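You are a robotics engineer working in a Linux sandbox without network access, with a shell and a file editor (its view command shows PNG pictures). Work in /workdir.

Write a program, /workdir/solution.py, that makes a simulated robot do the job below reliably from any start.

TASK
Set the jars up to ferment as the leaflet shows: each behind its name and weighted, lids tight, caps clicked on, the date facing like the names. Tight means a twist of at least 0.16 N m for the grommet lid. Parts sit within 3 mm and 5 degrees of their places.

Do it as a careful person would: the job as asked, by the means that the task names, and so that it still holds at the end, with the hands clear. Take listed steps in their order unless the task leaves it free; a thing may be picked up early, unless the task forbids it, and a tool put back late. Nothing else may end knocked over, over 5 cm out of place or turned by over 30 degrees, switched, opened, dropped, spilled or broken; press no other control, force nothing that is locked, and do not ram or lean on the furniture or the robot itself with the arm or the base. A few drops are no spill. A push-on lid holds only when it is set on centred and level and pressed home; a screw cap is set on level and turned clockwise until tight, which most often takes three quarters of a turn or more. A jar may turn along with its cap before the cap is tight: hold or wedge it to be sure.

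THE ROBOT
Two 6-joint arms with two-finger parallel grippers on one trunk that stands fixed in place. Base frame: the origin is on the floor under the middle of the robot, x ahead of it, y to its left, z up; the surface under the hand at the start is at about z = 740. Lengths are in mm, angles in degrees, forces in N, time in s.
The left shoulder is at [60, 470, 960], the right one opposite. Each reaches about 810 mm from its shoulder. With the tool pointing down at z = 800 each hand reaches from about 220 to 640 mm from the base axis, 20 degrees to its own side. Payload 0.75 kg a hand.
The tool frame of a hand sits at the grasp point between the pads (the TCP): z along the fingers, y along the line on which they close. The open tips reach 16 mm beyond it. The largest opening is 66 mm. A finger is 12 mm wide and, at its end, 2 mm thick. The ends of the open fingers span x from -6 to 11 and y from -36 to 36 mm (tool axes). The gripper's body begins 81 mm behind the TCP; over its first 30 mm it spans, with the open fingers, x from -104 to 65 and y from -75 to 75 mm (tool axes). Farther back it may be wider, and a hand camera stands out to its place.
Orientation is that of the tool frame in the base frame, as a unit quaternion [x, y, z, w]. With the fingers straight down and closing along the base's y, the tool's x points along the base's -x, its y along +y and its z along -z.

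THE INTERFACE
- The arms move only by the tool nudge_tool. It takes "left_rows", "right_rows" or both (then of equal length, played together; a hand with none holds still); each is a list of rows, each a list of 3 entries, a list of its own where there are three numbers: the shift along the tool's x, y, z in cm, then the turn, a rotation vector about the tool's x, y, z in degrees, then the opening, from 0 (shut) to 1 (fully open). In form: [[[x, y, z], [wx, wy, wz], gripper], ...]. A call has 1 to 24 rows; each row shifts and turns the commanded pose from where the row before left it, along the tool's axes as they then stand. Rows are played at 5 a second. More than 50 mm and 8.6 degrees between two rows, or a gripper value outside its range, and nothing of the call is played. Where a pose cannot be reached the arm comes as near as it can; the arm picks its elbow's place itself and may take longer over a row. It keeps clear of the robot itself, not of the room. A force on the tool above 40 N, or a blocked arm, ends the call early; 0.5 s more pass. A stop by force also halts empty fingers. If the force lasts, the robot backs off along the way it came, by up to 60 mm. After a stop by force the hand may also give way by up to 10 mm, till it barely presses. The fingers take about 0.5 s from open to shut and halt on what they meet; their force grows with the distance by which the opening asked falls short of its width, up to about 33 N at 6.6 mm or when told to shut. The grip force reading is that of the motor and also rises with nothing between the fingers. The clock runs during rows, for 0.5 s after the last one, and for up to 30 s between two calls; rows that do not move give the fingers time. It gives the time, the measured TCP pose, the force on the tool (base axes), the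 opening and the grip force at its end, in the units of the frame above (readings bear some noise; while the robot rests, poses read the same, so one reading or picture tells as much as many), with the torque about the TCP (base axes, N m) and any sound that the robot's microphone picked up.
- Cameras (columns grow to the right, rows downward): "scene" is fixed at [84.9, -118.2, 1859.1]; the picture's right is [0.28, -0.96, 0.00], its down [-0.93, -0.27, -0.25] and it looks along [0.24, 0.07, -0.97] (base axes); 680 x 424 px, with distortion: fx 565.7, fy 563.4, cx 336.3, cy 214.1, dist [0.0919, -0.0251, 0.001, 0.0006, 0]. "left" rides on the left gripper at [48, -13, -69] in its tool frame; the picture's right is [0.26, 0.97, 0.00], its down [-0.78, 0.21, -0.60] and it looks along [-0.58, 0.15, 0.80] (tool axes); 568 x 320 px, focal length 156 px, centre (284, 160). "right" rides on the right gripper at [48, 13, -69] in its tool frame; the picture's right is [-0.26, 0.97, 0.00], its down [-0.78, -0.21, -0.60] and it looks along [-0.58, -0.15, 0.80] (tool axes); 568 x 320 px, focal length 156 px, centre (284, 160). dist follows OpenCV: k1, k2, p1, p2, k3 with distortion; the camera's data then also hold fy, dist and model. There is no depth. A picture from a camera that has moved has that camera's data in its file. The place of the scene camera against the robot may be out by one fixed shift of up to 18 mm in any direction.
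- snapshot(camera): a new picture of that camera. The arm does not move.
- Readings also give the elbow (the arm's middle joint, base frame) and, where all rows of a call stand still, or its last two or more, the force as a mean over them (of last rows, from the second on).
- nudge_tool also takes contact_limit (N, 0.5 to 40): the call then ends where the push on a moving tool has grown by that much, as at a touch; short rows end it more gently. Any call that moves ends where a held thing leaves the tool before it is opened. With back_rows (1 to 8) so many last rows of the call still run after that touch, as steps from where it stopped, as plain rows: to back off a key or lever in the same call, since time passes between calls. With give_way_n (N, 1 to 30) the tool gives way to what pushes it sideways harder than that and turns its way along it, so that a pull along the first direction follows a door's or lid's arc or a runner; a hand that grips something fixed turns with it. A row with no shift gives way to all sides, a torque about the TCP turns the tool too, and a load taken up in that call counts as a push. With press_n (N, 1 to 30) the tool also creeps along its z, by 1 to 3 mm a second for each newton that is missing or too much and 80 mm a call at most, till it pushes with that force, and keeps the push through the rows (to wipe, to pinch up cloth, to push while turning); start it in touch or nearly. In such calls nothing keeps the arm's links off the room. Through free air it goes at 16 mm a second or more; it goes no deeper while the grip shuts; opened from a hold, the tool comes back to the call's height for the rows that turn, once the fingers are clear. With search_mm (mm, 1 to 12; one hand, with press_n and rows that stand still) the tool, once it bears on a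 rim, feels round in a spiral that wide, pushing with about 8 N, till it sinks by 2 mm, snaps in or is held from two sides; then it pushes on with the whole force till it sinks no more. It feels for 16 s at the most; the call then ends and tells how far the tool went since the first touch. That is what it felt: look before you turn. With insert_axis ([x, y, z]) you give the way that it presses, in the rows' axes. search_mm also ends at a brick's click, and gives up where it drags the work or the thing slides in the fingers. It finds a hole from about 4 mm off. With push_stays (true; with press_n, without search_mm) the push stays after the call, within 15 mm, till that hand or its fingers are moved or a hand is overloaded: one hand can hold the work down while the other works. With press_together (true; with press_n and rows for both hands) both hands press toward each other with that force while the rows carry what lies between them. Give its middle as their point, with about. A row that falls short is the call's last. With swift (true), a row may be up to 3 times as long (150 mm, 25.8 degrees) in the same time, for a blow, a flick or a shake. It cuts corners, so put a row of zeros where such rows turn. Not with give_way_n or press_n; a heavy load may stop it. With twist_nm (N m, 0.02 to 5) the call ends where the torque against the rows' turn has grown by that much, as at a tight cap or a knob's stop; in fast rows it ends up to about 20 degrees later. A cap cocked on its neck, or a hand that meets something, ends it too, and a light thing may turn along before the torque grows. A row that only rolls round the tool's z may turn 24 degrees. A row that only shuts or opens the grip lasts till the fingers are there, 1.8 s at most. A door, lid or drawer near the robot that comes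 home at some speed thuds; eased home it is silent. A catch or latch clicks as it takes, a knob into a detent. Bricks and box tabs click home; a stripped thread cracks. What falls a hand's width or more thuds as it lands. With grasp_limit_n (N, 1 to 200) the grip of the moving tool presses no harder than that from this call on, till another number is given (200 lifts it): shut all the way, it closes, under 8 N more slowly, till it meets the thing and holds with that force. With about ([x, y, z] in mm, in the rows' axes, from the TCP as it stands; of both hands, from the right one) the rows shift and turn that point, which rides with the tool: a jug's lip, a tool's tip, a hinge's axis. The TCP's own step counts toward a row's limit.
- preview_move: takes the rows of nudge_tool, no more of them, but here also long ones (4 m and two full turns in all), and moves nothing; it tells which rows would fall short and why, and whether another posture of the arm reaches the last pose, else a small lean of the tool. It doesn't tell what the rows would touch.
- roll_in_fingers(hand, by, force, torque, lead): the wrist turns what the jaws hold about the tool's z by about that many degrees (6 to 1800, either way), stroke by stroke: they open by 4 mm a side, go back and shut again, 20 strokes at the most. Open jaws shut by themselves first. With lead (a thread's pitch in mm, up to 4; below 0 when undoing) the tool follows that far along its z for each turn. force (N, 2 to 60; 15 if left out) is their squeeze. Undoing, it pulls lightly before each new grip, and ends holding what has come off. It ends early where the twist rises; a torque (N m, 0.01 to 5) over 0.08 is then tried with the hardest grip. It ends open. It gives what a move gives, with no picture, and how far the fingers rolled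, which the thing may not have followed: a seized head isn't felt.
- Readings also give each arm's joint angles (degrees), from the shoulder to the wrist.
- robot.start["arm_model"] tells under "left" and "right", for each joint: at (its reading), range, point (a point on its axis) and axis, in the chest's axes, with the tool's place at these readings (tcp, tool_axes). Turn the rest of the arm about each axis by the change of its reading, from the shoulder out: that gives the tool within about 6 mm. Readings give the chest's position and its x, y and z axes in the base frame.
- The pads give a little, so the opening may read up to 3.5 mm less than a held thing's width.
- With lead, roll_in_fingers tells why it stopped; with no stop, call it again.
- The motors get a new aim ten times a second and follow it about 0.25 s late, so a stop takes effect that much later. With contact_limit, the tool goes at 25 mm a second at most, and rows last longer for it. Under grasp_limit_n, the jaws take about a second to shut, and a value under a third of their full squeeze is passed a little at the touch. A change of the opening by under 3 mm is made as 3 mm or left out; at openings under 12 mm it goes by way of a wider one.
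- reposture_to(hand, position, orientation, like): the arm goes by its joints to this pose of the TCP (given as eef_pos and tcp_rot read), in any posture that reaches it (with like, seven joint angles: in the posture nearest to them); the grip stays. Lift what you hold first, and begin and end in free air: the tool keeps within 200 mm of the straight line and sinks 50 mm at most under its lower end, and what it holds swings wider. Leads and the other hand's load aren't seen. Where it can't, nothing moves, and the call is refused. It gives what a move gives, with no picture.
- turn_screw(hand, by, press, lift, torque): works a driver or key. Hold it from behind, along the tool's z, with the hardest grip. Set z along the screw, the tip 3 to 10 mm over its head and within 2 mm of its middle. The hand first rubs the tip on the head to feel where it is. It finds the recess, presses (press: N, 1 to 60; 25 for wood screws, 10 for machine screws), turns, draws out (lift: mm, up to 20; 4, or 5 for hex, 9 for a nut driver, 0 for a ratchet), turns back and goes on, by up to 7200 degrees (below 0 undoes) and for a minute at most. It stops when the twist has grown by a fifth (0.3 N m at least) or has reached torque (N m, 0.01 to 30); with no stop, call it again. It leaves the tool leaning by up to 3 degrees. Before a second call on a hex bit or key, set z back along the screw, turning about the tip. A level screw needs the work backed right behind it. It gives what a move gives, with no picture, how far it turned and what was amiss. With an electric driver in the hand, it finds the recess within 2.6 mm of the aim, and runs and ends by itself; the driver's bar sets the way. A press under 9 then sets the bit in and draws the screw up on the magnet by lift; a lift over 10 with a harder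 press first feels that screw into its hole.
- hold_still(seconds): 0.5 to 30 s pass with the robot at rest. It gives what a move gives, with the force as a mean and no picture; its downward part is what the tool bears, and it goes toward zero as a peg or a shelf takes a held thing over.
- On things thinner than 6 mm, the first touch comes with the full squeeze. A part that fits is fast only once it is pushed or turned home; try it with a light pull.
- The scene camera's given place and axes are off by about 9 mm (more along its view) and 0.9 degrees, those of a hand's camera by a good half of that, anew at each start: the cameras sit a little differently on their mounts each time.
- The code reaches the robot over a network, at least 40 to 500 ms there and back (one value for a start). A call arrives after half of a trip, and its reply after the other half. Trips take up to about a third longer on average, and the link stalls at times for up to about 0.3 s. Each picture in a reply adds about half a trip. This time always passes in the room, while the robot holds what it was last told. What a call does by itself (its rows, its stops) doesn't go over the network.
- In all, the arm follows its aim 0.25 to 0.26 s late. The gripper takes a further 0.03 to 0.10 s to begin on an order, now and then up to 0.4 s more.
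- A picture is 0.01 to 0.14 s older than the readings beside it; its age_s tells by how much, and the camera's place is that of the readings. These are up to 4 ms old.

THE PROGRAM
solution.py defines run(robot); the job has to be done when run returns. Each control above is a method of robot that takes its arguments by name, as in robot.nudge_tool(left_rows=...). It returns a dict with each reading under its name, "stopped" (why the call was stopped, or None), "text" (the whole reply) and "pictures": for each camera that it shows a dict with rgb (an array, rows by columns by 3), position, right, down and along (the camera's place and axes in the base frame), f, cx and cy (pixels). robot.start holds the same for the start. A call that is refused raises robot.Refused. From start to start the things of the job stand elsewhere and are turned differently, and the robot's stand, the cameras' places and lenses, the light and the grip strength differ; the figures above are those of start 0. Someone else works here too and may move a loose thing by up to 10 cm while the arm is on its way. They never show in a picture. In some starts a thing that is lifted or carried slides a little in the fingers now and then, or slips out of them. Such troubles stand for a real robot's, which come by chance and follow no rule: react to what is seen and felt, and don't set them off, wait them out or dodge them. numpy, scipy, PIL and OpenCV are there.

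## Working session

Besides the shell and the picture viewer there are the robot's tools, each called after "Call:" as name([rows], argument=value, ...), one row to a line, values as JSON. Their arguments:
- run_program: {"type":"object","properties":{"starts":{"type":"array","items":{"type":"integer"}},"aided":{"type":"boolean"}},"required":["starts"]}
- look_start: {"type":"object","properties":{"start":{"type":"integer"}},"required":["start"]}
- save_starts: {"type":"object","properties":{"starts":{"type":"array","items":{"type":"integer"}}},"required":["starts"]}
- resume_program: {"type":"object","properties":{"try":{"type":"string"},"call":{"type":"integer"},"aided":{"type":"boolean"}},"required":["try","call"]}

Start 0 reads:
clock: 0.0
left_eef_pos: [346.9, 233.6, 1082.6]
left_tcp_rot: [0.002, 1.0, 0.006, -0.009]
left_contact_force: [-0.4, -0.6, -0.1]
left_wrist_torque: [0.01, -0.03, 0.0]
left_opening: 65.9
left_finger_force: 0.0
left_joint angles: [39.4, 3.4, 0.0, 81.6, 0.1, 96.3, 39.2]
left_elbow: [119.8, 421.0, 1256.1]
right_eef_pos: [285.9, -33.4, 1062.0]
right_tcp_rot: [-0.003, 1.0, -0.01, -0.006]
right_contact_force: [0.7, -0.3, 0.1]
right_wrist_torque: [-0.03, -0.02, 0.02]
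right_opening: 65.9
right_finger_force: 0.0
right_joint angles: [62.6, 31.1, 0.0, 44.2, 0.1, 106.0, 62.1]
right_elbow: [155.0, -287.0, 1185.9]
chest position: [0.1, 0.1, 960.0]
chest axes: [[1.0, 0.0, 0.0], [0.0, 1.0, 0.0], [0.0, 0.0, 1.0]]
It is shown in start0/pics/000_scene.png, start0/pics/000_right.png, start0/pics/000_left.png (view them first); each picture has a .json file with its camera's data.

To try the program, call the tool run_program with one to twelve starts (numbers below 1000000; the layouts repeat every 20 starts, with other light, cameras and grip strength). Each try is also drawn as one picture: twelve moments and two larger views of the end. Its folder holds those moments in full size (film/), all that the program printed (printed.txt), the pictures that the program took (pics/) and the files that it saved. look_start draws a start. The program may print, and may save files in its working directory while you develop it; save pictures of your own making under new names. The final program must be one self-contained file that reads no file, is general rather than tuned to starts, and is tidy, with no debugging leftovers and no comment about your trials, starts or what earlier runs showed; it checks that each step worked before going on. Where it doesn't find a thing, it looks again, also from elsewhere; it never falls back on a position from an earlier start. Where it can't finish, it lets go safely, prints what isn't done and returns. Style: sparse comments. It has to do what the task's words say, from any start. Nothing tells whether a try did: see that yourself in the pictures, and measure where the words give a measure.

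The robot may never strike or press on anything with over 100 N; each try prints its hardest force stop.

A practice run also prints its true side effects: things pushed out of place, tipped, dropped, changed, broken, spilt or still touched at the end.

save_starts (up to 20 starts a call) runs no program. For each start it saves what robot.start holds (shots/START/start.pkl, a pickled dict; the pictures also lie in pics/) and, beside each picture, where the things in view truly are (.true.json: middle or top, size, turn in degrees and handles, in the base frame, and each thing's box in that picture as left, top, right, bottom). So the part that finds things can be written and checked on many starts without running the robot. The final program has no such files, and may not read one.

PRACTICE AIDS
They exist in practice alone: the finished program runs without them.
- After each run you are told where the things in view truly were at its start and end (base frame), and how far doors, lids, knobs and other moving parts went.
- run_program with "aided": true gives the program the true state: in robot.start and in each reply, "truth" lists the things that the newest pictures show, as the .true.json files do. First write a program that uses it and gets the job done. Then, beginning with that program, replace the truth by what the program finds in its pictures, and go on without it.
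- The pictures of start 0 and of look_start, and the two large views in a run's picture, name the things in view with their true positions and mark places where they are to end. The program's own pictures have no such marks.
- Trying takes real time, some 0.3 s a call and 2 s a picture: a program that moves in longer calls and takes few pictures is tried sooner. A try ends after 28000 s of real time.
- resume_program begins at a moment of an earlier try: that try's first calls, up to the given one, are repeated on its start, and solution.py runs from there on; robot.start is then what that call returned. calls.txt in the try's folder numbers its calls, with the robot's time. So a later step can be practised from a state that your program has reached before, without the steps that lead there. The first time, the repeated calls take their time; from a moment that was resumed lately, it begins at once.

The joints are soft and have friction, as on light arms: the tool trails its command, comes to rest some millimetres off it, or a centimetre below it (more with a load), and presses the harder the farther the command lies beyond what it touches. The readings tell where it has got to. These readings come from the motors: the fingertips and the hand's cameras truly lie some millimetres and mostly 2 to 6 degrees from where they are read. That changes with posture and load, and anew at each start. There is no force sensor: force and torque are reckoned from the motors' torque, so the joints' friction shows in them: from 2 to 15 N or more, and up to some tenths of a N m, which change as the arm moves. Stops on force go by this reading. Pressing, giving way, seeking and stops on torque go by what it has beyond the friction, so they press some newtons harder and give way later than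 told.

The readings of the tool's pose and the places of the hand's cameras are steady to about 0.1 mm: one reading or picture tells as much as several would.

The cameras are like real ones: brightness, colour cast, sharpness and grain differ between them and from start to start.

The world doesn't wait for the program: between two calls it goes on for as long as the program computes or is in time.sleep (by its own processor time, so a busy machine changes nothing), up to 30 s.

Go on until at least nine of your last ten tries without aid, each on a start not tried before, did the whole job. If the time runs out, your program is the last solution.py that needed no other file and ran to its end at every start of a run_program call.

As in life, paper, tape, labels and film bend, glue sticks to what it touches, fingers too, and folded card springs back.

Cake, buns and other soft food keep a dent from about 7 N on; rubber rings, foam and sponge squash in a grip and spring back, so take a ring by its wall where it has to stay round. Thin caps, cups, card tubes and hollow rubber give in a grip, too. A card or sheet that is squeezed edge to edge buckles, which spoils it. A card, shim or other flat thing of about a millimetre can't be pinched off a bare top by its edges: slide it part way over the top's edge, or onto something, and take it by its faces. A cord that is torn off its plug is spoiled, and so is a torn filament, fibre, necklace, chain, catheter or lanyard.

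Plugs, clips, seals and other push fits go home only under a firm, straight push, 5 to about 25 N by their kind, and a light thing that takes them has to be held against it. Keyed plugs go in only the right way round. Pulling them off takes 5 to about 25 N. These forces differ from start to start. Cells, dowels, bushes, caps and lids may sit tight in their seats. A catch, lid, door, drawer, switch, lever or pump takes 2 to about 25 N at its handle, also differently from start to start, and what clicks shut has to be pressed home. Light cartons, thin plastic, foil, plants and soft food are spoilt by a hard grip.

```bash
cd /workdir; ls -laR . | head -50; cat start0/pics/*.json; nproc; python3 -V
```

```text
.:
total 16
drwxr-xr-x  4 agent agent 4096 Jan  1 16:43 .
drwxr-xr-x 22 root  root  4096 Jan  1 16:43 ..
drwxr-xr-x  2 agent agent 4096 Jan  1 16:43 pics
drwxr-xr-x  3 agent agent 4096 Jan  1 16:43 start0

./pics:
total 8
drwxr-xr-x 2 agent agent 4096 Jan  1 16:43 .
drwxr-xr-x 4 agent agent 4096 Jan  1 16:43 ..

./start0:
total 12
drwxr-xr-x 3 agent agent 4096 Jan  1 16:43 .
drwxr-xr-x 4 agent agent 4096 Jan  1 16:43 ..
drwxr-xr-x 2 agent agent 4096 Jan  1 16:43 pics

./start0/pics:
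total 988
drwxr-xr-x 2 agent agent   4096 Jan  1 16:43 .
drwxr-xr-x 3 agent agent   4096 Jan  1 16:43 ..
-rw-r--r-- 1 agent agent    194 Jan  1  1970 000_left.json
-rw-r--r-- 1 agent agent 285933 Jan  1  1970 000_left.png
-rw-r--r-- 1 agent agent    197 Jan  1  1970 000_right.json
-rw-r--r-- 1 agent agent 272904 Jan  1  1970 000_right.png
-rw-r--r-- 1 agent agent    272 Jan  1  1970 000_scene.json
-rw-r--r-- 1 agent agent 428772 Jan  1  1970 000_scene.png
{"position": [300.5, 220.2, 1152.6], "right": [-0.2515, 0.9677, 0.016], "down": [0.7859, 0.1945, 0.587], "along": [0.5649, 0.1602, -0.8094], "f": 156.4, "cx": 284.0, "cy": 160.0, "age_s": 0.068}{"position": [239.4, -19.5, 1132.3], "right": [0.2503, 0.9679, -0.0218], "down": [0.7832, -0.1892, 0.5923], "along": [0.5692, -0.1653, -0.8054], "f": 156.4, "cx": 284.0, "cy": 160.0, "age_s": 0.08}{"position": [84.9, -118.2, 1859.1], "right": [0.2769, -0.9609, 0.0], "down": [-0.9301, -0.268, -0.2513], "along": [0.2415, 0.0696, -0.9679], "f": 565.7, "cx": 336.3, "cy": 214.1, "fy": 563.4, "dist": [0.0919, -0.0251, 0.001, 0.0006, 0], "model": "radial", "age_s": 0.085}2
Python 3.13.15
```

View /workdir/start0/pics/000_scene.png

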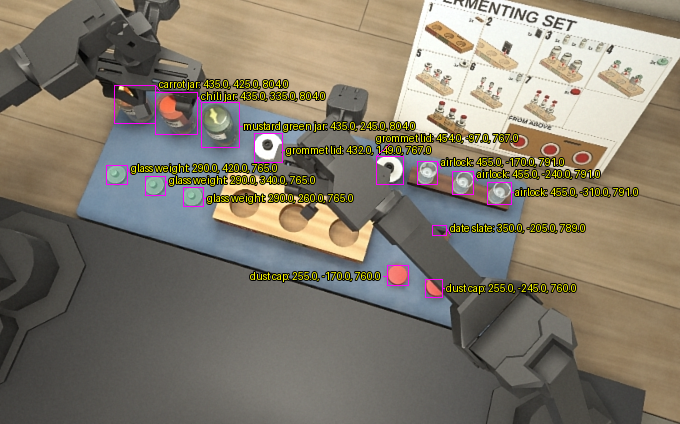

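View /workdir/start0/pics/000_right.png

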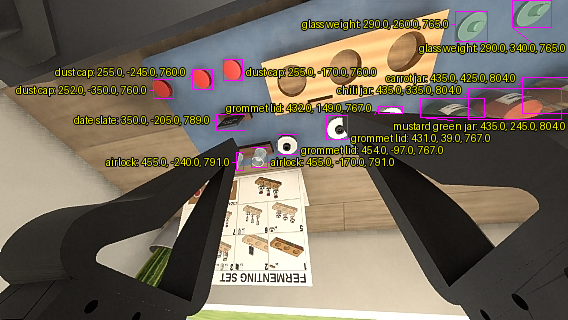

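View /workdir/start0/pics/000_left.png

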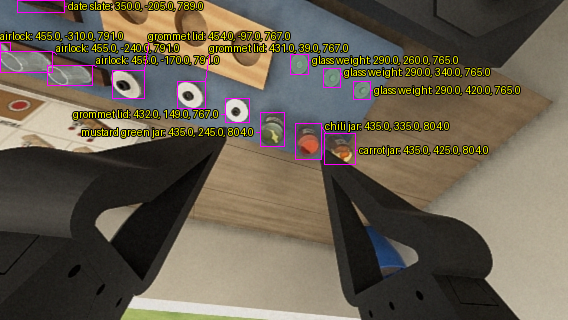

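Call:
save_starts(starts=[0,1,2,3,4,5,6,7,8,9,10,11,12,13,14,15,16,17,18,19])

```text
shots/0: start.pkl, pics/000_scene.true.json, pics/000_right.true.json, pics/000_left.true.json
shots/1: start.pkl, pics/000_scene.true.json, pics/000_right.true.json, pics/000_left.true.json
shots/2: start.pkl, pics/000_scene.true.json, pics/000_right.true.json, pics/000_left.true.json
shots/3: start.pkl, pics/000_scene.true.json, pics/000_right.true.json, pics/000_left.true.json
shots/4: start.pkl, pics/000_scene.true.json, pics/000_right.true.json, pics/000_left.true.json
shots/5: start.pkl, pics/000_scene.true.json, pics/000_right.true.json, pics/000_left.true.json
shots/6: start.pkl, pics/000_scene.true.json, pics/000_right.true.json, pics/000_left.true.json
shots/7: start.pkl, pics/000_scene.true.json, pics/000_right.true.json, pics/000_left.true.json
shots/8: start.pkl, pics/000_scene.true.json, pics/000_right.true.json, pics/000_left.true.json
shots/9: start.pkl, pics/000_scene.true.json, pics/000_right.true.json, pics/000_left.true.json
shots/10: start.pkl, pics/000_scene.true.json, pics/000_right.true.json, pics/000_left.true.json
shots/11: start.pkl, pics/000_scene.true.json, pics/000_right.true.json, pics/000_left.true.json
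shots/12: start.pkl, pics/000_scene.true.json, pics/000_right.true.json, pics/000_left.true.json
shots/13: start.pkl, pics/000_scene.true.json, pics/000_right.true.json, pics/000_left.true.json
shots/14: start.pkl, pics/000_scene.true.json, pics/000_right.true.json, pics/000_left.true.json
shots/15: start.pkl, pics/000_scene.true.json, pics/000_right.true.json, pics/000_left.true.json
shots/16: start.pkl, pics/000_scene.true.json, pics/000_right.true.json, pics/000_left.true.json
shots/17: start.pkl, pics/000_scene.true.json, pics/000_right.true.json, pics/000_left.true.json
shots/18: start.pkl, pics/000_scene.true.json, pics/000_right.true.json, pics/000_left.true.json
shots/19: start.pkl, pics/000_scene.true.json, pics/000_right.true.json, pics/000_left.true.json
```

Call:
look_start(start=1)

```text
clock: 0.0
left_eef_pos: [334.9, 111.4, 975.0]
left_tcp_rot: [0.002, 1.0, 0.01, -0.007]
left_contact_force: [-0.6, 0.2, -1.0]
left_wrist_torque: [0.01, 0.01, 0.01]
left_opening: 65.9
left_finger_force: 0.0
left_joint angles: [52.5, 20.3, 0.0, 78.5, 0.0, 82.5, 52.3]
left_elbow: [157.0, 343.0, 1220.9]
right_eef_pos: [371.6, -189.9, 1001.8]
right_tcp_rot: [-0.002, 1.0, -0.007, -0.008]
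right_contact_force: [0.0, 0.2, 0.2]
right_wrist_torque: [0.02, -0.02, 0.01]
right_opening: 65.9
right_finger_force: 0.1
right_joint angles: [42.0, 13.0, 0.0, 84.2, 0.0, 84.1, 41.7]
right_elbow: [152.9, -386.0, 1238.9]
chest position: [-0.2, 0.0, 960.0]
chest axes: [[1.0, -0.0002, 0.0], [0.0002, 1.0, 0.0], [0.0, 0.0, 1.0]]
pictures: runs/002_start1/pics/000_scene.png, runs/002_start1/pics/000_right.png, runs/002_start1/pics/000_left.png
```

```bash
cd /workdir; ls shots/0 shots/0/pics; cat shots/0/pics/000_scene.true.json; echo; python3 -c "
import pickle
s=pickle.load(open('shots/0/start.pkl','rb'))
for k,v in s.items():
    if k=='pictures': print(k,{c:{kk:(vv if kk!='rgb' else vv.shape) for kk,vv in p.items()} for c,p in v.items()})
    else: print(k,v)
"; pip list 2>/dev/null; free -g
```

```text
shots/0:
pics
start.pkl

shots/0/pics:
000_left.json
000_left.png
000_left.true.json
000_right.json
000_right.png
000_right.true.json
000_scene.json
000_scene.png
000_scene.true.json
{"time_s": 0.0, "things": [{"name": "chili jar", "centre": [435.0, 335.0, 804.0], "size": [56.0, 56.0, 100.0], "yaw": -90.0, "tilt": 0, "foot_top_z": [754.0, 854.0], "box": [155, 92, 197, 134]}, {"name": "glass weight", "centre": [290.0, 420.0, 765.0], "size": [38.0, 38.0, 22.0], "yaw": -90.0, "tilt": 0, "foot_top_z": [754.0, 776.0], "box": [106, 165, 127, 184]}, {"name": "airlock", "centre": [455.0, -170.0, 791.0], "size": [32.0, 32.0, 66.0], "yaw": -90.0, "tilt": 0, "foot_top_z": [758.0, 824.0], "box": [417, 161, 437, 184]}, {"name": "mustard green jar", "centre": [435.0, 245.0, 804.0], "size": [56.0, 56.0, 100.0], "yaw": -90.0, "tilt": 0, "foot_top_z": [754.0, 854.0], "box": [201, 102, 239, 147]}, {"name": "glass weight", "centre": [290.0, 340.0, 765.0], "size": [38.0, 38.0, 22.0], "yaw": -90.0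, "tilt": 0, "foot_top_z": [754.0, 776.0], "box": [145, 176, 165, 195]}, {"name": "airlock", "centre": [455.0, -240.0, 791.0], "size": [32.0, 32.0, 66.0], "yaw": -90.0, "tilt": 0, "foot_top_z": [758.0, 824.0], "box": [452, 171, 473, 194]}, {"name": "carrot jar", "centre": [435.0, 425.0, 804.0], "size": [56.0, 56.0, 100.0], "yaw": -90.0, "tilt": 0, "foot_top_z": [754.0, 854.0], "box": [114, 85, 155, 123]}, {"name": "glass weight", "centre": [290.0, 260.0, 765.0], "size": [38.0, 38.0, 22.0], "yaw": -90.0, "tilt": 0, "foot_top_z": [754.0, 776.0], "box": [183, 187, 203, 206]}, {"name": "airlock", "centre": [455.0, -310.0, 791.0], "size": [32.0, 32.0, 66.0], "yaw": -90.0, "tilt": 0, "foot_top_z": [758.0, 824.0], "box": [487, 182, 511, 204]}, {"name": "date slate", "centre": [350.0, -205.0, 789.0], "size": [50.0, 6.0, 70.0], "yaw": -90.0, "tilt": 0, "foot_top_z": [754.0, 824.0], "box": [432, 225, 446, 235]}, {"name": "grommet lid", "centre": [432.0, 149.0, 767.0], "size": [56.0, 56.0, 27.0], "yaw": -7.0, "tilt": 0, "foot_top_z": [754.0, 781.0], "box": [254, 133, 282, 162]}, {"name": "dust cap", "centre": [255.0, -170.0, 760.0], "size": [38.0, 38.0, 12.0], "yaw": -90.0, "tilt": 0, "foot_top_z": [754.0, 766.0], "box": [387, 265, 408, 285]}, {"name": "grommet lid", "centre": [431.0, 39.0, 767.0], "size": [56.0, 56.0, 27.0], "yaw": 125.0, "tilt": 0, "foot_top_z": [754.0, 781.0]}, {"name": "dust cap", "centre": [255.0, -245.0, 760.0], "size": [38.0, 38.0, 12.0], "yaw": -90.0, "tilt": 0, "foot_top_z": [754.0, 766.0], "box": [425, 279, 442, 297]}, {"name": "grommet lid", "centre": [454.0, -97.0, 767.0], "size": [56.0, 56.0, 27.0], "yaw": -113.0, "tilt": 0, "foot_top_z": [754.0, 781.0], "box": [376, 156, 403, 184]}, {"name": "dust cap", "centre": [252.0, -350.0, 760.0], "size": [38.0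, 38.0, 12.0], "yaw": 67.0, "tilt": 0, "foot_top_z": [754.0, 766.0]}]}
stopped None
text clock: 0.0
left_eef_pos: [346.9, 233.6, 1082.6]
left_tcp_rot: [0.002, 1.0, 0.006, -0.009]
left_contact_force: [-0.4, -0.6, -0.1]
left_wrist_torque: [0.01, -0.03, 0.0]
left_opening: 65.9
left_finger_force: 0.0
left_joint angles: [39.4, 3.4, 0.0, 81.6, 0.1, 96.3, 39.2]
left_elbow: [119.8, 421.0, 1256.1]
right_eef_pos: [285.9, -33.4, 1062.0]
right_tcp_rot: [-0.003, 1.0, -0.01, -0.006]
right_contact_force: [0.7, -0.3, 0.1]
right_wrist_torque: [-0.03, -0.02, 0.02]
right_opening: 65.9
right_finger_force: 0.0
right_joint angles: [62.6, 31.1, 0.0, 44.2, 0.1, 106.0, 62.1]
right_elbow: [155.0, -287.0, 1185.9]
chest position: [0.1, 0.1, 960.0]
chest axes: [[1.0, 0.0, 0.0], [0.0, 1.0, 0.0], [0.0, 0.0, 1.0]]
clock 0.0
left_eef_pos [346.9, 233.6, 1082.6]
left_tcp_rot [0.002, 1.0, 0.006, -0.009]
left_contact_force [-0.4, -0.6, -0.1]
left_wrist_torque [0.01, -0.03, 0.0]
left_opening 65.9
left_finger_force 0.0
left_joint angles [39.4, 3.4, 0.0, 81.6, 0.1, 96.3, 39.2]
left_elbow [119.8, 421.0, 1256.1]
right_eef_pos [285.9, -33.4, 1062.0]
right_tcp_rot [-0.003, 1.0, -0.01, -0.006]
right_contact_force [0.7, -0.3, 0.1]
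right_wrist_torque [-0.03, -0.02, 0.02]
right_opening 65.9
right_finger_force 0.0
right_joint angles [62.6, 31.1, 0.0, 44.2, 0.1, 106.0, 62.1]
right_elbow [155.0, -287.0, 1185.9]
chest position [0.1, 0.1, 960.0]
chest axes [[1.0, 0.0, 0.0], [0.0, 1.0, 0.0], [0.0, 0.0, 1.0]]
pictures {'scene': {'position': array([  84.9, -118.2, 1859.1]), 'right': array([ 0.2769, -0.9609,  0.    ]), 'down': array([-0.9301, -0.268 , -0.2513]), 'along': array([ 0.2415,  0.0696, -0.9679]), 'f': 565.7, 'cx': 336.3, 'cy': 214.1, 'fy': 563.4, 'dist': array([ 0.0919, -0.0251,  0.001 ,  0.0006,  0.    ]), 'model': 'radial', 'age_s': 0.085, 'rgb': (424, 680, 3)}, 'right': {'position': array([ 239.4,  -19.5, 1132.3]), 'right': array([ 0.2503,  0.9679, -0.0218]), 'down': array([ 0.7832, -0.1892,  0.5923]), 'along': array([ 0.5692, -0.1653, -0.8054]), 'f': 156.4, 'cx': 284.0, 'cy': 160.0, 'age_s': 0.08, 'rgb': (320, 568, 3)}, 'left': {'position': array([ 300.5,  220.2, 1152.6]), 'right': array([-0.2515,  0.9677,  0.016 ]), 'down': array([0.7859, 0.1945, 0.587 ]), 'along': array([ 0.5649,  0.1602, -0.8094]), 'f': 156.4, 'cx': 284.0, 'cy': 160.0, 'age_s': 0.068, 'rgb': (320, 568, 3)}}
arm_model {'left': {'at': [39.43, 3.38, 0.0, 81.58, 0.1, 96.26, 39.22], 'range': [[-175.0, 175.0], [-104.0, 70.0], [0.0, 0.0], [2.0, 178.0], [-175.0, 175.0], [-105.0, 126.0], [-175.0, 175.0]], 'point': [[60.0, 470.0, -48.0], [60.0, 470.0, 0.0], [60.0, 470.0, 0.0], [119.6, 421.0, 296.0], [273.5, 294.5, 313.5], [350.4, 231.2, 322.3], [348.6, 232.5, 217.6]], 'axis': [[0.0, 0.0, -1.0], [0.6351, 0.7724, 0.0], [0.0, 0.0, 0.0], [0.6351, 0.7724, 0.0], [-0.7694, 0.6327, -0.0879], [0.6352, 0.7723, -0.0017], [0.0175, -0.0121, 0.9998]], 'slides': [False, False, False, False, False, False, False], 'tcp': [347.0, 233.6, 122.6], 'tool_axes':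 [[-0.9999, 0.0029, 0.0167], [0.0031, 0.9999, 0.0121], [-0.0167, 0.0121, -0.9998]]}, 'right': {'at': [62.6, 31.14, 0.0, 44.24, 0.1, 105.98, 62.13], 'range': [[-175.0, 175.0], [-104.0, 70.0], [0.0, 0.0], [2.0, 178.0], [-175.0, 175.0], [-105.0, 126.0], [-175.0, 175.0]], 'point': [[60.0, -470.0, -48.1], [60.0, -470.0, 0.0], [60.0, -470.0, 0.0], [154.8, -287.0, 226.0], [243.9, -115.2, 276.5], [288.4, -29.3, 301.7], [287.1, -31.4, 197.0]], 'axis': [[0.0, 0.0, 1.0], [-0.8878, 0.4601, 0.0], [0.0, 0.0, 0.0], [-0.8878, 0.4601, 0.0], [0.4452, 0.8591, 0.2524], [-0.888, 0.4597, 0.0017], [-0.0124, -0.0203, -0.9997]], 'slides': [False, False, False, False, False, False, False], 'tcp': [286.0, -33.3, 102.0], 'tool_axes': [[-0.9999, -0.0078, 0.0118], [-0.008, 0.9998, -0.0202], [-0.0116, -0.0203, -0.9997]]}}
               total        used        free      shared  buff/cache   available
Mem:               3           0           3           0           0           3
Swap:              0           0           0
```

View /workdir/runs/002_start1/pics/000_scene.png

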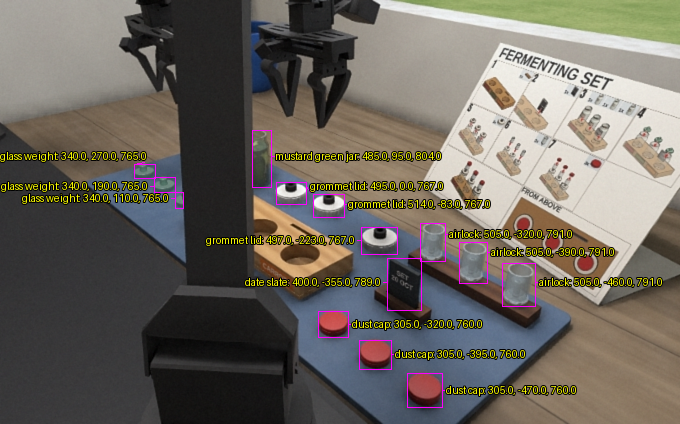

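```bash
cd /workdir; mkdir -p dev view; cat > dev/mont.py <<'E'
import pickle, numpy as np, cv2, json
for cam in ['scene','left','right']:
  for part in range(4 if cam=='scene' else 2):
    ims=[]
    rng=range(part*6,min(20,part*6+6)) if cam=='scene' else range(part*10,part*10+10)
    for i in rng:
        s=pickle.load(open(f'shots/{i}/start.pkl','rb'))
        im=s['pictures'][cam]['rgb'].copy()
        cv2.putText(im,str(i),(5,25),0,0.9,(255,255,0),2)
        ims.append(im)
    n=2 if cam=='scene' else 3
    while len(ims)%n: ims.append(np.zeros_like(ims[0]))
    M=np.vstack([np.hstack(ims[k:k+n]) for k in range(0,len(ims),n)])
    cv2.imwrite(f'view/m_{cam}{part}.png',M[...,::-1])
for i in range(20):
    s=pickle.load(open(f'shots/{i}/start.pkl','rb'))
    p=s['pictures']['scene']
    print(i,p['position'],p['along'],p['f'],p['rgb'].shape, s['pictures']['left']['f'],s['pictures']['right']['f'],s['left_eef_pos'],s['right_eef_pos'],s['chest position'], s['arm_model']['left']['point'][1])
    T={}
    for c in ['scene','left','right']:
        for t in json.load(open(f'shots/{i}/pics/000_{c}.true.json'))['things']:
            T[(t['name'],tuple(t['centre']))]=t
    print('   ','; '.join(f"{k[0]} {k[1][0]:.0f},{k[1][1]:.0f},{k[1][2]:.0f} y{T[k]['yaw']:.0f}" for k in sorted(T)))
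E
python3 dev/mont.py
```

```text
0 [  84.9 -118.2 1859.1] [ 0.2415  0.0696 -0.9679] 565.7 (424, 680, 3) 156.4 156.4 [346.9, 233.6, 1082.6] [285.9, -33.4, 1062.0] [0.1, 0.1, 960.0] [60.0, 470.0, 0.0]
    airlock 455,-310,791 y-90; airlock 455,-240,791 y-90; airlock 455,-170,791 y-90; carrot jar 435,425,804 y-90; chili jar 435,335,804 y-90; date slate 350,-205,789 y-90; dust cap 252,-350,760 y67; dust cap 255,-245,760 y-90; dust cap 255,-170,760 y-90; glass weight 290,260,765 y-90; glass weight 290,340,765 y-90; glass weight 290,420,765 y-90; grommet lid 431,39,767 y125; grommet lid 432,149,767 y-7; grommet lid 454,-97,767 y-113; mustard green jar 435,245,804 y-90
1 [ -98.3 -735.6 1253.8] [ 0.5866  0.634  -0.5039] 562.9 (424, 680, 3) 156.4 156.4 [334.9, 111.4, 975.0] [371.6, -189.9, 1001.8] [-0.2, 0.0, 960.0] [60.0, 470.0, 0.0]
    airlock 505,-460,791 y-90; airlock 505,-390,791 y-90; airlock 505,-320,791 y-90; carrot jar 485,275,804 y-90; chili jar 485,185,804 y-90; date slate 400,-355,789 y-90; dust cap 305,-470,760 y-90; dust cap 305,-395,760 y-90; dust cap 305,-320,760 y-90; glass weight 340,110,765 y-90; glass weight 340,190,765 y-90; glass weight 340,270,765 y-90; grommet lid 495,0,767 y-90; grommet lid 497,-223,767 y-27; grommet lid 514,-83,767 y-2; mustard green jar 485,95,804 y-90
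2 [-107.5 -837.1 1205.4] [ 0.6045  0.6976 -0.3845] 546.6 (424, 680, 3) 156.4 156.4 [333.7, 115.2, 995.9] [423.5, -292.1, 1047.8] [-0.0, -0.2, 960.1] [60.0, 470.0, 0.0]
    airlock 505,-460,791 y-90; airlock 505,-390,791 y-90; airlock 505,-320,791 y-90; carrot jar 485,275,804 y-90; chili jar 499,194,804 y-155; date slate 400,-355,789 y-90; dust cap 305,-470,760 y-90; dust cap 305,-395,760 y-90; dust cap 310,-309,760 y31; glass weight 340,110,765 y-90; glass weight 340,190,765 y-90; glass weight 340,270,765 y-90; grommet lid 480,-214,767 y-41; grommet lid 495,0,767 y-90; grommet lid 508,-98,767 y-15; mustard green jar 485,95,804 y-90
3 [ -55.8 -706.9 1961.1] [ 0.3496  0.488  -0.7998] 565.7 (424, 680, 3) 156.4 156.4 [295.7, 196.0, 1102.2] [345.0, -69.7, 1034.7] [0.1, -0.0, 960.0] [60.0, 470.0, 0.0]
    airlock 455,-310,791 y-90; airlock 455,-240,791 y-90; airlock 455,-170,791 y-90; carrot jar 423,416,804 y148; chili jar 435,335,804 y-90; date slate 350,-205,789 y-90; dust cap 255,-320,760 y-90; dust cap 255,-245,760 y-90; dust cap 255,-170,760 y-90; glass weight 290,260,765 y-90; glass weight 290,340,765 y-90; glass weight 290,420,765 y-90; grommet lid 427,62,767 y-137; grommet lid 431,-107,767 y-96; grommet lid 445,150,767 y-90; mustard green jar 435,245,804 y-90
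4 [ -25.9 -295.9 2087.9] [ 0.362   0.1588 -0.9186] 565.7 (424, 680, 3) 156.4 156.4 [329.0, 128.5, 1008.9] [314.0, -163.0, 1041.5] [0.2, 0.0, 960.0] [60.0, 470.0, 0.0]
    airlock 555,-410,791 y-90; airlock 555,-340,791 y-90; airlock 555,-270,791 y-90; carrot jar 535,325,804 y-90; chili jar 535,235,804 y-90; date slate 450,-305,789 y-90; dust cap 355,-420,760 y-90; dust cap 355,-345,760 y-90; dust cap 364,-282,760 y-18; glass weight 390,160,765 y-90; glass weight 390,240,765 y-90; glass weight 390,320,765 y-90; grommet lid 545,-150,767 y-90; grommet lid 545,-50,767 y-90; grommet lid 545,50,767 y-90; mustard green jar 532,128,804 y71
5 [ 168.8 -649.  1543.7] [ 0.1973  0.63   -0.7511] 385.5 (424, 680, 3) 156.4 156.4 [266.4, 114.5, 1084.0] [276.8, -80.7, 1058.0] [-0.0, 0.1, 960.0] [60.0, 470.0, 0.0]
    airlock 455,-360,791 y-90; airlock 455,-290,791 y-90; airlock 455,-220,791 y-90; carrot jar 435,375,804 y-90; chili jar 453,297,804 y73; date slate 350,-255,789 y-90; dust cap 255,-295,760 y-90; dust cap 255,-220,760 y-90; dust cap 265,-401,760 y-78; glass weight 283,386,765 y152; glass weight 287,276,765 y8; glass weight 290,210,765 y-90; grommet lid 426,17,767 y10; grommet lid 445,-100,767 y-90; grommet lid 445,100,767 y-90; mustard green jar 435,195,804 y-90
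6 [ 197.1 -373.9 1822.9] [ 0.2609  0.1874 -0.947 ] 503.8 (424, 680, 3) 156.4 156.4 [343.9, 80.1, 974.6] [258.3, -129.4, 1083.1] [-0.2, -0.1, 960.0] [60.0, 470.0, 0.0]
    airlock 505,-460,791 y-90; airlock 505,-390,791 y-90; airlock 505,-320,791 y-90; carrot jar 485,275,804 y-90; chili jar 475,197,804 y70; date slate 400,-355,789 y-90; dust cap 305,-470,760 y-90; dust cap 305,-395,760 y-90; dust cap 305,-320,760 y-90; glass weight 340,110,765 y-90; glass weight 340,190,765 y-90; glass weight 340,270,765 y-90; grommet lid 479,-185,767 y25; grommet lid 495,-100,767 y-90; grommet lid 495,0,767 y-90; mustard green jar 485,95,804 y-90
7 [ -61.7 -773.3 1909.3] [ 0.3539  0.4921 -0.7954] 565.7 (424, 680, 3) 156.4 156.4 [280.5, 72.3, 1054.8] [328.6, -129.3, 1049.2] [-0.2, -0.1, 959.9] [60.0, 470.0, 0.0]
    airlock 455,-410,791 y-90; airlock 455,-340,791 y-90; airlock 455,-270,791 y-90; carrot jar 435,325,804 y-90; chili jar 435,235,804 y-90; date slate 350,-305,789 y-90; dust cap 255,-420,760 y-90; dust cap 255,-345,760 y-90; dust cap 255,-270,760 y-90; glass weight 290,160,765 y-90; glass weight 290,240,765 y-90; glass weight 290,320,765 y-90; grommet lid 433,-197,767 y140; grommet lid 445,33,767 y-44; grommet lid 453,-98,767 y157; mustard green jar 425,126,804 y99
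8 [ 1.2000e+00 -1.3100e+02  1.8394e+03] [ 0.3312  0.0231 -0.9433] 565.7 (424, 680, 3) 156.4 156.4 [318.8, 154.2, 1060.0] [312.4, -164.9, 1088.9] [-0.1, 0.1, 960.2] [60.0, 470.0, 0.0]
    airlock 455,-410,791 y-90; airlock 455,-340,791 y-90; airlock 455,-270,791 y-90; carrot jar 448,333,804 y-40; chili jar 435,235,804 y-90; date slate 350,-305,789 y-90; dust cap 255,-420,760 y-90; dust cap 255,-345,760 y-90; dust cap 256,-280,760 y98; glass weight 290,160,765 y-90; glass weight 290,240,765 y-90; glass weight 290,320,765 y-90; grommet lid 433,-178,767 y128; grommet lid 445,-50,767 y-90; grommet lid 454,33,767 y30; mustard green jar 435,145,804 y-90
9 [-106.8  581.4 1226.9] [ 0.5819 -0.7287 -0.361 ] 565.7 (424, 680, 3) 156.4 156.4 [341.7, 87.2, 996.8] [405.6, -317.7, 1031.6] [-0.1, -0.1, 959.8] [60.0, 470.0, 0.0]
    airlock 555,-510,791 y-90; airlock 555,-440,791 y-90; airlock 555,-370,791 y-90; carrot jar 530,245,804 y-97; chili jar 535,135,804 y-90; date slate 450,-405,789 y-90; dust cap 355,-551,760 y-13; dust cap 355,-445,760 y-90; dust cap 355,-370,760 y-90; glass weight 390,60,765 y-90; glass weight 390,140,765 y-90; glass weight 390,220,765 y-90; grommet lid 538,-61,767 y-121; grommet lid 545,-250,767 y-90; grommet lid 545,-150,767 y-90; mustard green jar 535,45,804 y-90
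10 [-144.8  100.1 2121. ] [ 0.3963 -0.1052 -0.9121] 565.7 (424, 680, 3) 156.4 156.4 [338.4, 101.8, 1012.6] [375.1, -182.0, 1001.2] [0.1, 0.0, 960.0] [60.0, 470.0, 0.0]
    airlock 455,-410,791 y-90; airlock 455,-340,791 y-90; airlock 455,-270,791 y-90; carrot jar 435,325,804 y-90; chili jar 435,235,804 y-90; date slate 350,-305,789 y-90; dust cap 255,-420,760 y-90; dust cap 255,-345,760 y-90; dust cap 255,-270,760 y-90; glass weight 290,160,765 y-90; glass weight 290,240,765 y-90; glass weight 290,320,765 y-90; grommet lid 445,-50,767 y-90; grommet lid 445,50,767 y-90; grommet lid 446,-164,767 y-148; mustard green jar 435,145,804 y-90
11 [ -19.1   98.6 1783.7] [ 0.4014 -0.0718 -0.9131] 562.0 (424, 680, 3) 156.4 156.4 [364.6, 255.2, 1023.2] [336.8, -103.4, 1015.0] [-0.0, 0.0, 960.1] [60.0, 470.0, 0.0]
    airlock 455,-310,791 y-90; airlock 455,-240,791 y-90; airlock 455,-170,791 y-90; carrot jar 439,413,804 y-2; chili jar 435,335,804 y-90; date slate 350,-205,789 y-90; dust cap 255,-245,760 y-90; dust cap 255,-170,760 y-90; dust cap 257,-346,760 y32; glass weight 290,260,765 y-90; glass weight 290,340,765 y-90; glass weight 290,420,765 y-90; grommet lid 445,-50,767 y-90; grommet lid 462,131,767 y-57; grommet lid 464,39,767 y114; mustard green jar 435,245,804 y-90
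12 [-277.3  515.1 1196.4] [ 0.7064 -0.6196 -0.3422] 565.7 (424, 680, 3) 156.4 156.4 [334.8, 113.0, 1020.1] [314.1, -162.0, 1092.6] [-0.1, -0.2, 960.1] [60.0, 470.0, 0.0]
    airlock 505,-460,791 y-90; airlock 505,-390,791 y-90; airlock 505,-320,791 y-90; carrot jar 485,275,804 y-90; chili jar 485,185,804 y-90; date slate 400,-355,789 y-90; dust cap 305,-470,760 y-90; dust cap 305,-395,760 y-90; dust cap 311,-338,760 y-10; glass weight 340,110,765 y-90; glass weight 340,190,765 y-90; glass weight 340,270,765 y-90; grommet lid 495,-200,767 y-90; grommet lid 495,-100,767 y-90; grommet lid 509,-13,767 y-176; mustard green jar 485,95,804 y-90
13 [ 240.4  -44.7 1825.5] [ 0.1947  0.0581 -0.9791] 565.4 (424, 680, 3) 156.4 156.4 [306.5, 177.9, 1063.4] [346.9, -53.5, 974.1] [0.0, 0.1, 959.9] [60.0, 470.0, 0.0]
    airlock 555,-310,791 y-90; airlock 555,-240,791 y-90; airlock 555,-170,791 y-90; carrot jar 535,425,804 y-90; chili jar 535,335,804 y-90; date slate 450,-205,789 y-90; dust cap 355,-320,760 y-90; dust cap 355,-245,760 y-90; dust cap 355,-170,760 y-90; glass weight 390,340,765 y-90; glass weight 390,406,765 y55; glass weight 405,241,765 y20; grommet lid 525,131,767 y32; grommet lid 536,38,767 y103; grommet lid 545,-50,767 y-90; mustard green jar 535,245,804 y-90
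14 [-104.1   -8.7 1487.5] [ 0.7057 -0.0599 -0.7059] 278.6 (424, 680, 3) 156.4 156.4 [321.5, 148.0, 1061.0] [266.6, -112.2, 1083.7] [0.2, 0.0, 959.9] [60.0, 470.0, 0.0]
    airlock 455,-410,791 y-90; airlock 455,-340,791 y-90; airlock 455,-270,791 y-90; carrot jar 435,325,804 y-90; chili jar 435,235,804 y-90; date slate 350,-305,789 y-90; dust cap 255,-420,760 y-90; dust cap 255,-345,760 y-90; dust cap 255,-270,760 y-90; glass weight 290,160,765 y-90; glass weight 290,240,765 y-90; glass weight 290,320,765 y-90; grommet lid 434,-171,767 y-67; grommet lid 439,-40,767 y106; grommet lid 445,50,767 y-90; mustard green jar 435,145,804 y-90
15 [   1.3 -852.3 1217.2] [ 0.5873  0.6935 -0.4173] 512.5 (424, 680, 3) 156.4 156.4 [335.5, 112.0, 1017.4] [412.5, -264.5, 1028.4] [-0.0, -0.1, 960.1] [60.0, 470.0, 0.0]
    airlock 555,-460,791 y-90; airlock 555,-390,791 y-90; airlock 555,-320,791 y-90; carrot jar 535,275,804 y-90; chili jar 535,185,804 y-90; date slate 450,-355,789 y-90; dust cap 355,-395,760 y-90; dust cap 363,-496,760 y-61; dust cap 371,-307,760 y146; glass weight 383,91,765 y147; glass weight 390,190,765 y-90; glass weight 407,286,765 y-111; grommet lid 534,-79,767 y8; grommet lid 545,0,767 y-90; grommet lid 550,-223,767 y22; mustard green jar 520,105,804 y105
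16 [-179.1  570.4 1262.5] [ 0.5166 -0.7413 -0.4285] 565.7 (424, 680, 3) 156.4 156.4 [279.2, 76.2, 1047.7] [378.6, -289.6, 1006.0] [0.1, 0.1, 959.9] [60.0, 470.0, 0.0]
    airlock 455,-460,791 y-90; airlock 455,-390,791 y-90; airlock 455,-320,791 y-90; carrot jar 435,275,804 y-90; chili jar 435,185,804 y-90; date slate 350,-355,789 y-90; dust cap 255,-395,760 y-90; dust cap 255,-320,760 y-90; dust cap 258,-486,760 y45; glass weight 290,110,765 y-90; glass weight 290,190,765 y-90; glass weight 290,270,765 y-90; grommet lid 448,-253,767 y-28; grommet lid 462,-149,767 y-54; grommet lid 463,-19,767 y-128; mustard green jar 435,95,804 y-90
17 [-482.6 -841.  2139.8] [ 0.4955  0.4378 -0.7502] 565.7 (424, 680, 3) 156.4 156.4 [321.6, 148.1, 1045.6] [266.3, -112.9, 1085.1] [0.1, -0.0, 960.0] [60.0, 470.0, 0.0]
    airlock 455,-410,791 y-90; airlock 455,-340,791 y-90; airlock 455,-270,791 y-90; carrot jar 435,325,804 y-90; chili jar 435,235,804 y-90; date slate 350,-305,789 y-90; dust cap 255,-420,760 y-90; dust cap 255,-345,760 y-90; dust cap 268,-269,760 y127; glass weight 290,160,765 y-90; glass weight 290,240,765 y-90; glass weight 290,320,765 y-90; grommet lid 428,-196,767 y-157; grommet lid 442,-84,767 y-157; grommet lid 445,50,767 y-90; mustard green jar 435,145,804 y-90
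18 [-149.7  677.  1266. ] [ 0.5278 -0.7515 -0.3958] 565.7 (424, 680, 3) 156.4 156.4 [333.0, 120.7, 1032.1] [318.0, -154.8, 1044.1] [0.1, 0.0, 960.0] [60.0, 470.0, 0.0]
    airlock 455,-410,791 y-90; airlock 455,-340,791 y-90; airlock 455,-270,791 y-90; carrot jar 435,325,804 y-90; chili jar 435,235,804 y-90; date slate 350,-305,789 y-90; dust cap 251,-255,760 y-30; dust cap 255,-420,760 y-90; dust cap 255,-345,760 y-90; glass weight 290,160,765 y-90; glass weight 290,240,765 y-90; glass weight 290,320,765 y-90; grommet lid 432,63,767 y104; grommet lid 439,-196,767 y47; grommet lid 458,-53,767 y-168; mustard green jar 441,153,804 y-17
19 [ 124.6  -50.1 1845.6] [ 0.2269 -0.0406 -0.9731] 533.0 (424, 680, 3) 156.4 156.4 [286.4, 39.5, 1060.6] [356.0, -218.0, 1053.9] [-0.2, 0.1, 959.9] [60.0, 470.0, 0.0]
    airlock 455,-460,791 y-90; airlock 455,-390,791 y-90; airlock 455,-320,791 y-90; carrot jar 420,281,804 y110; chili jar 435,185,804 y-90; date slate 350,-355,789 y-90; dust cap 255,-470,760 y-90; dust cap 255,-395,760 y-90; dust cap 255,-320,760 y-90; glass weight 290,110,765 y-90; glass weight 290,190,765 y-90; glass weight 290,270,765 y-90; grommet lid 445,-100,767 y-90; grommet lid 445,0,767 y-90; grommet lid 447,-257,767 y-108; mustard green jar 435,95,804 y-90
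```

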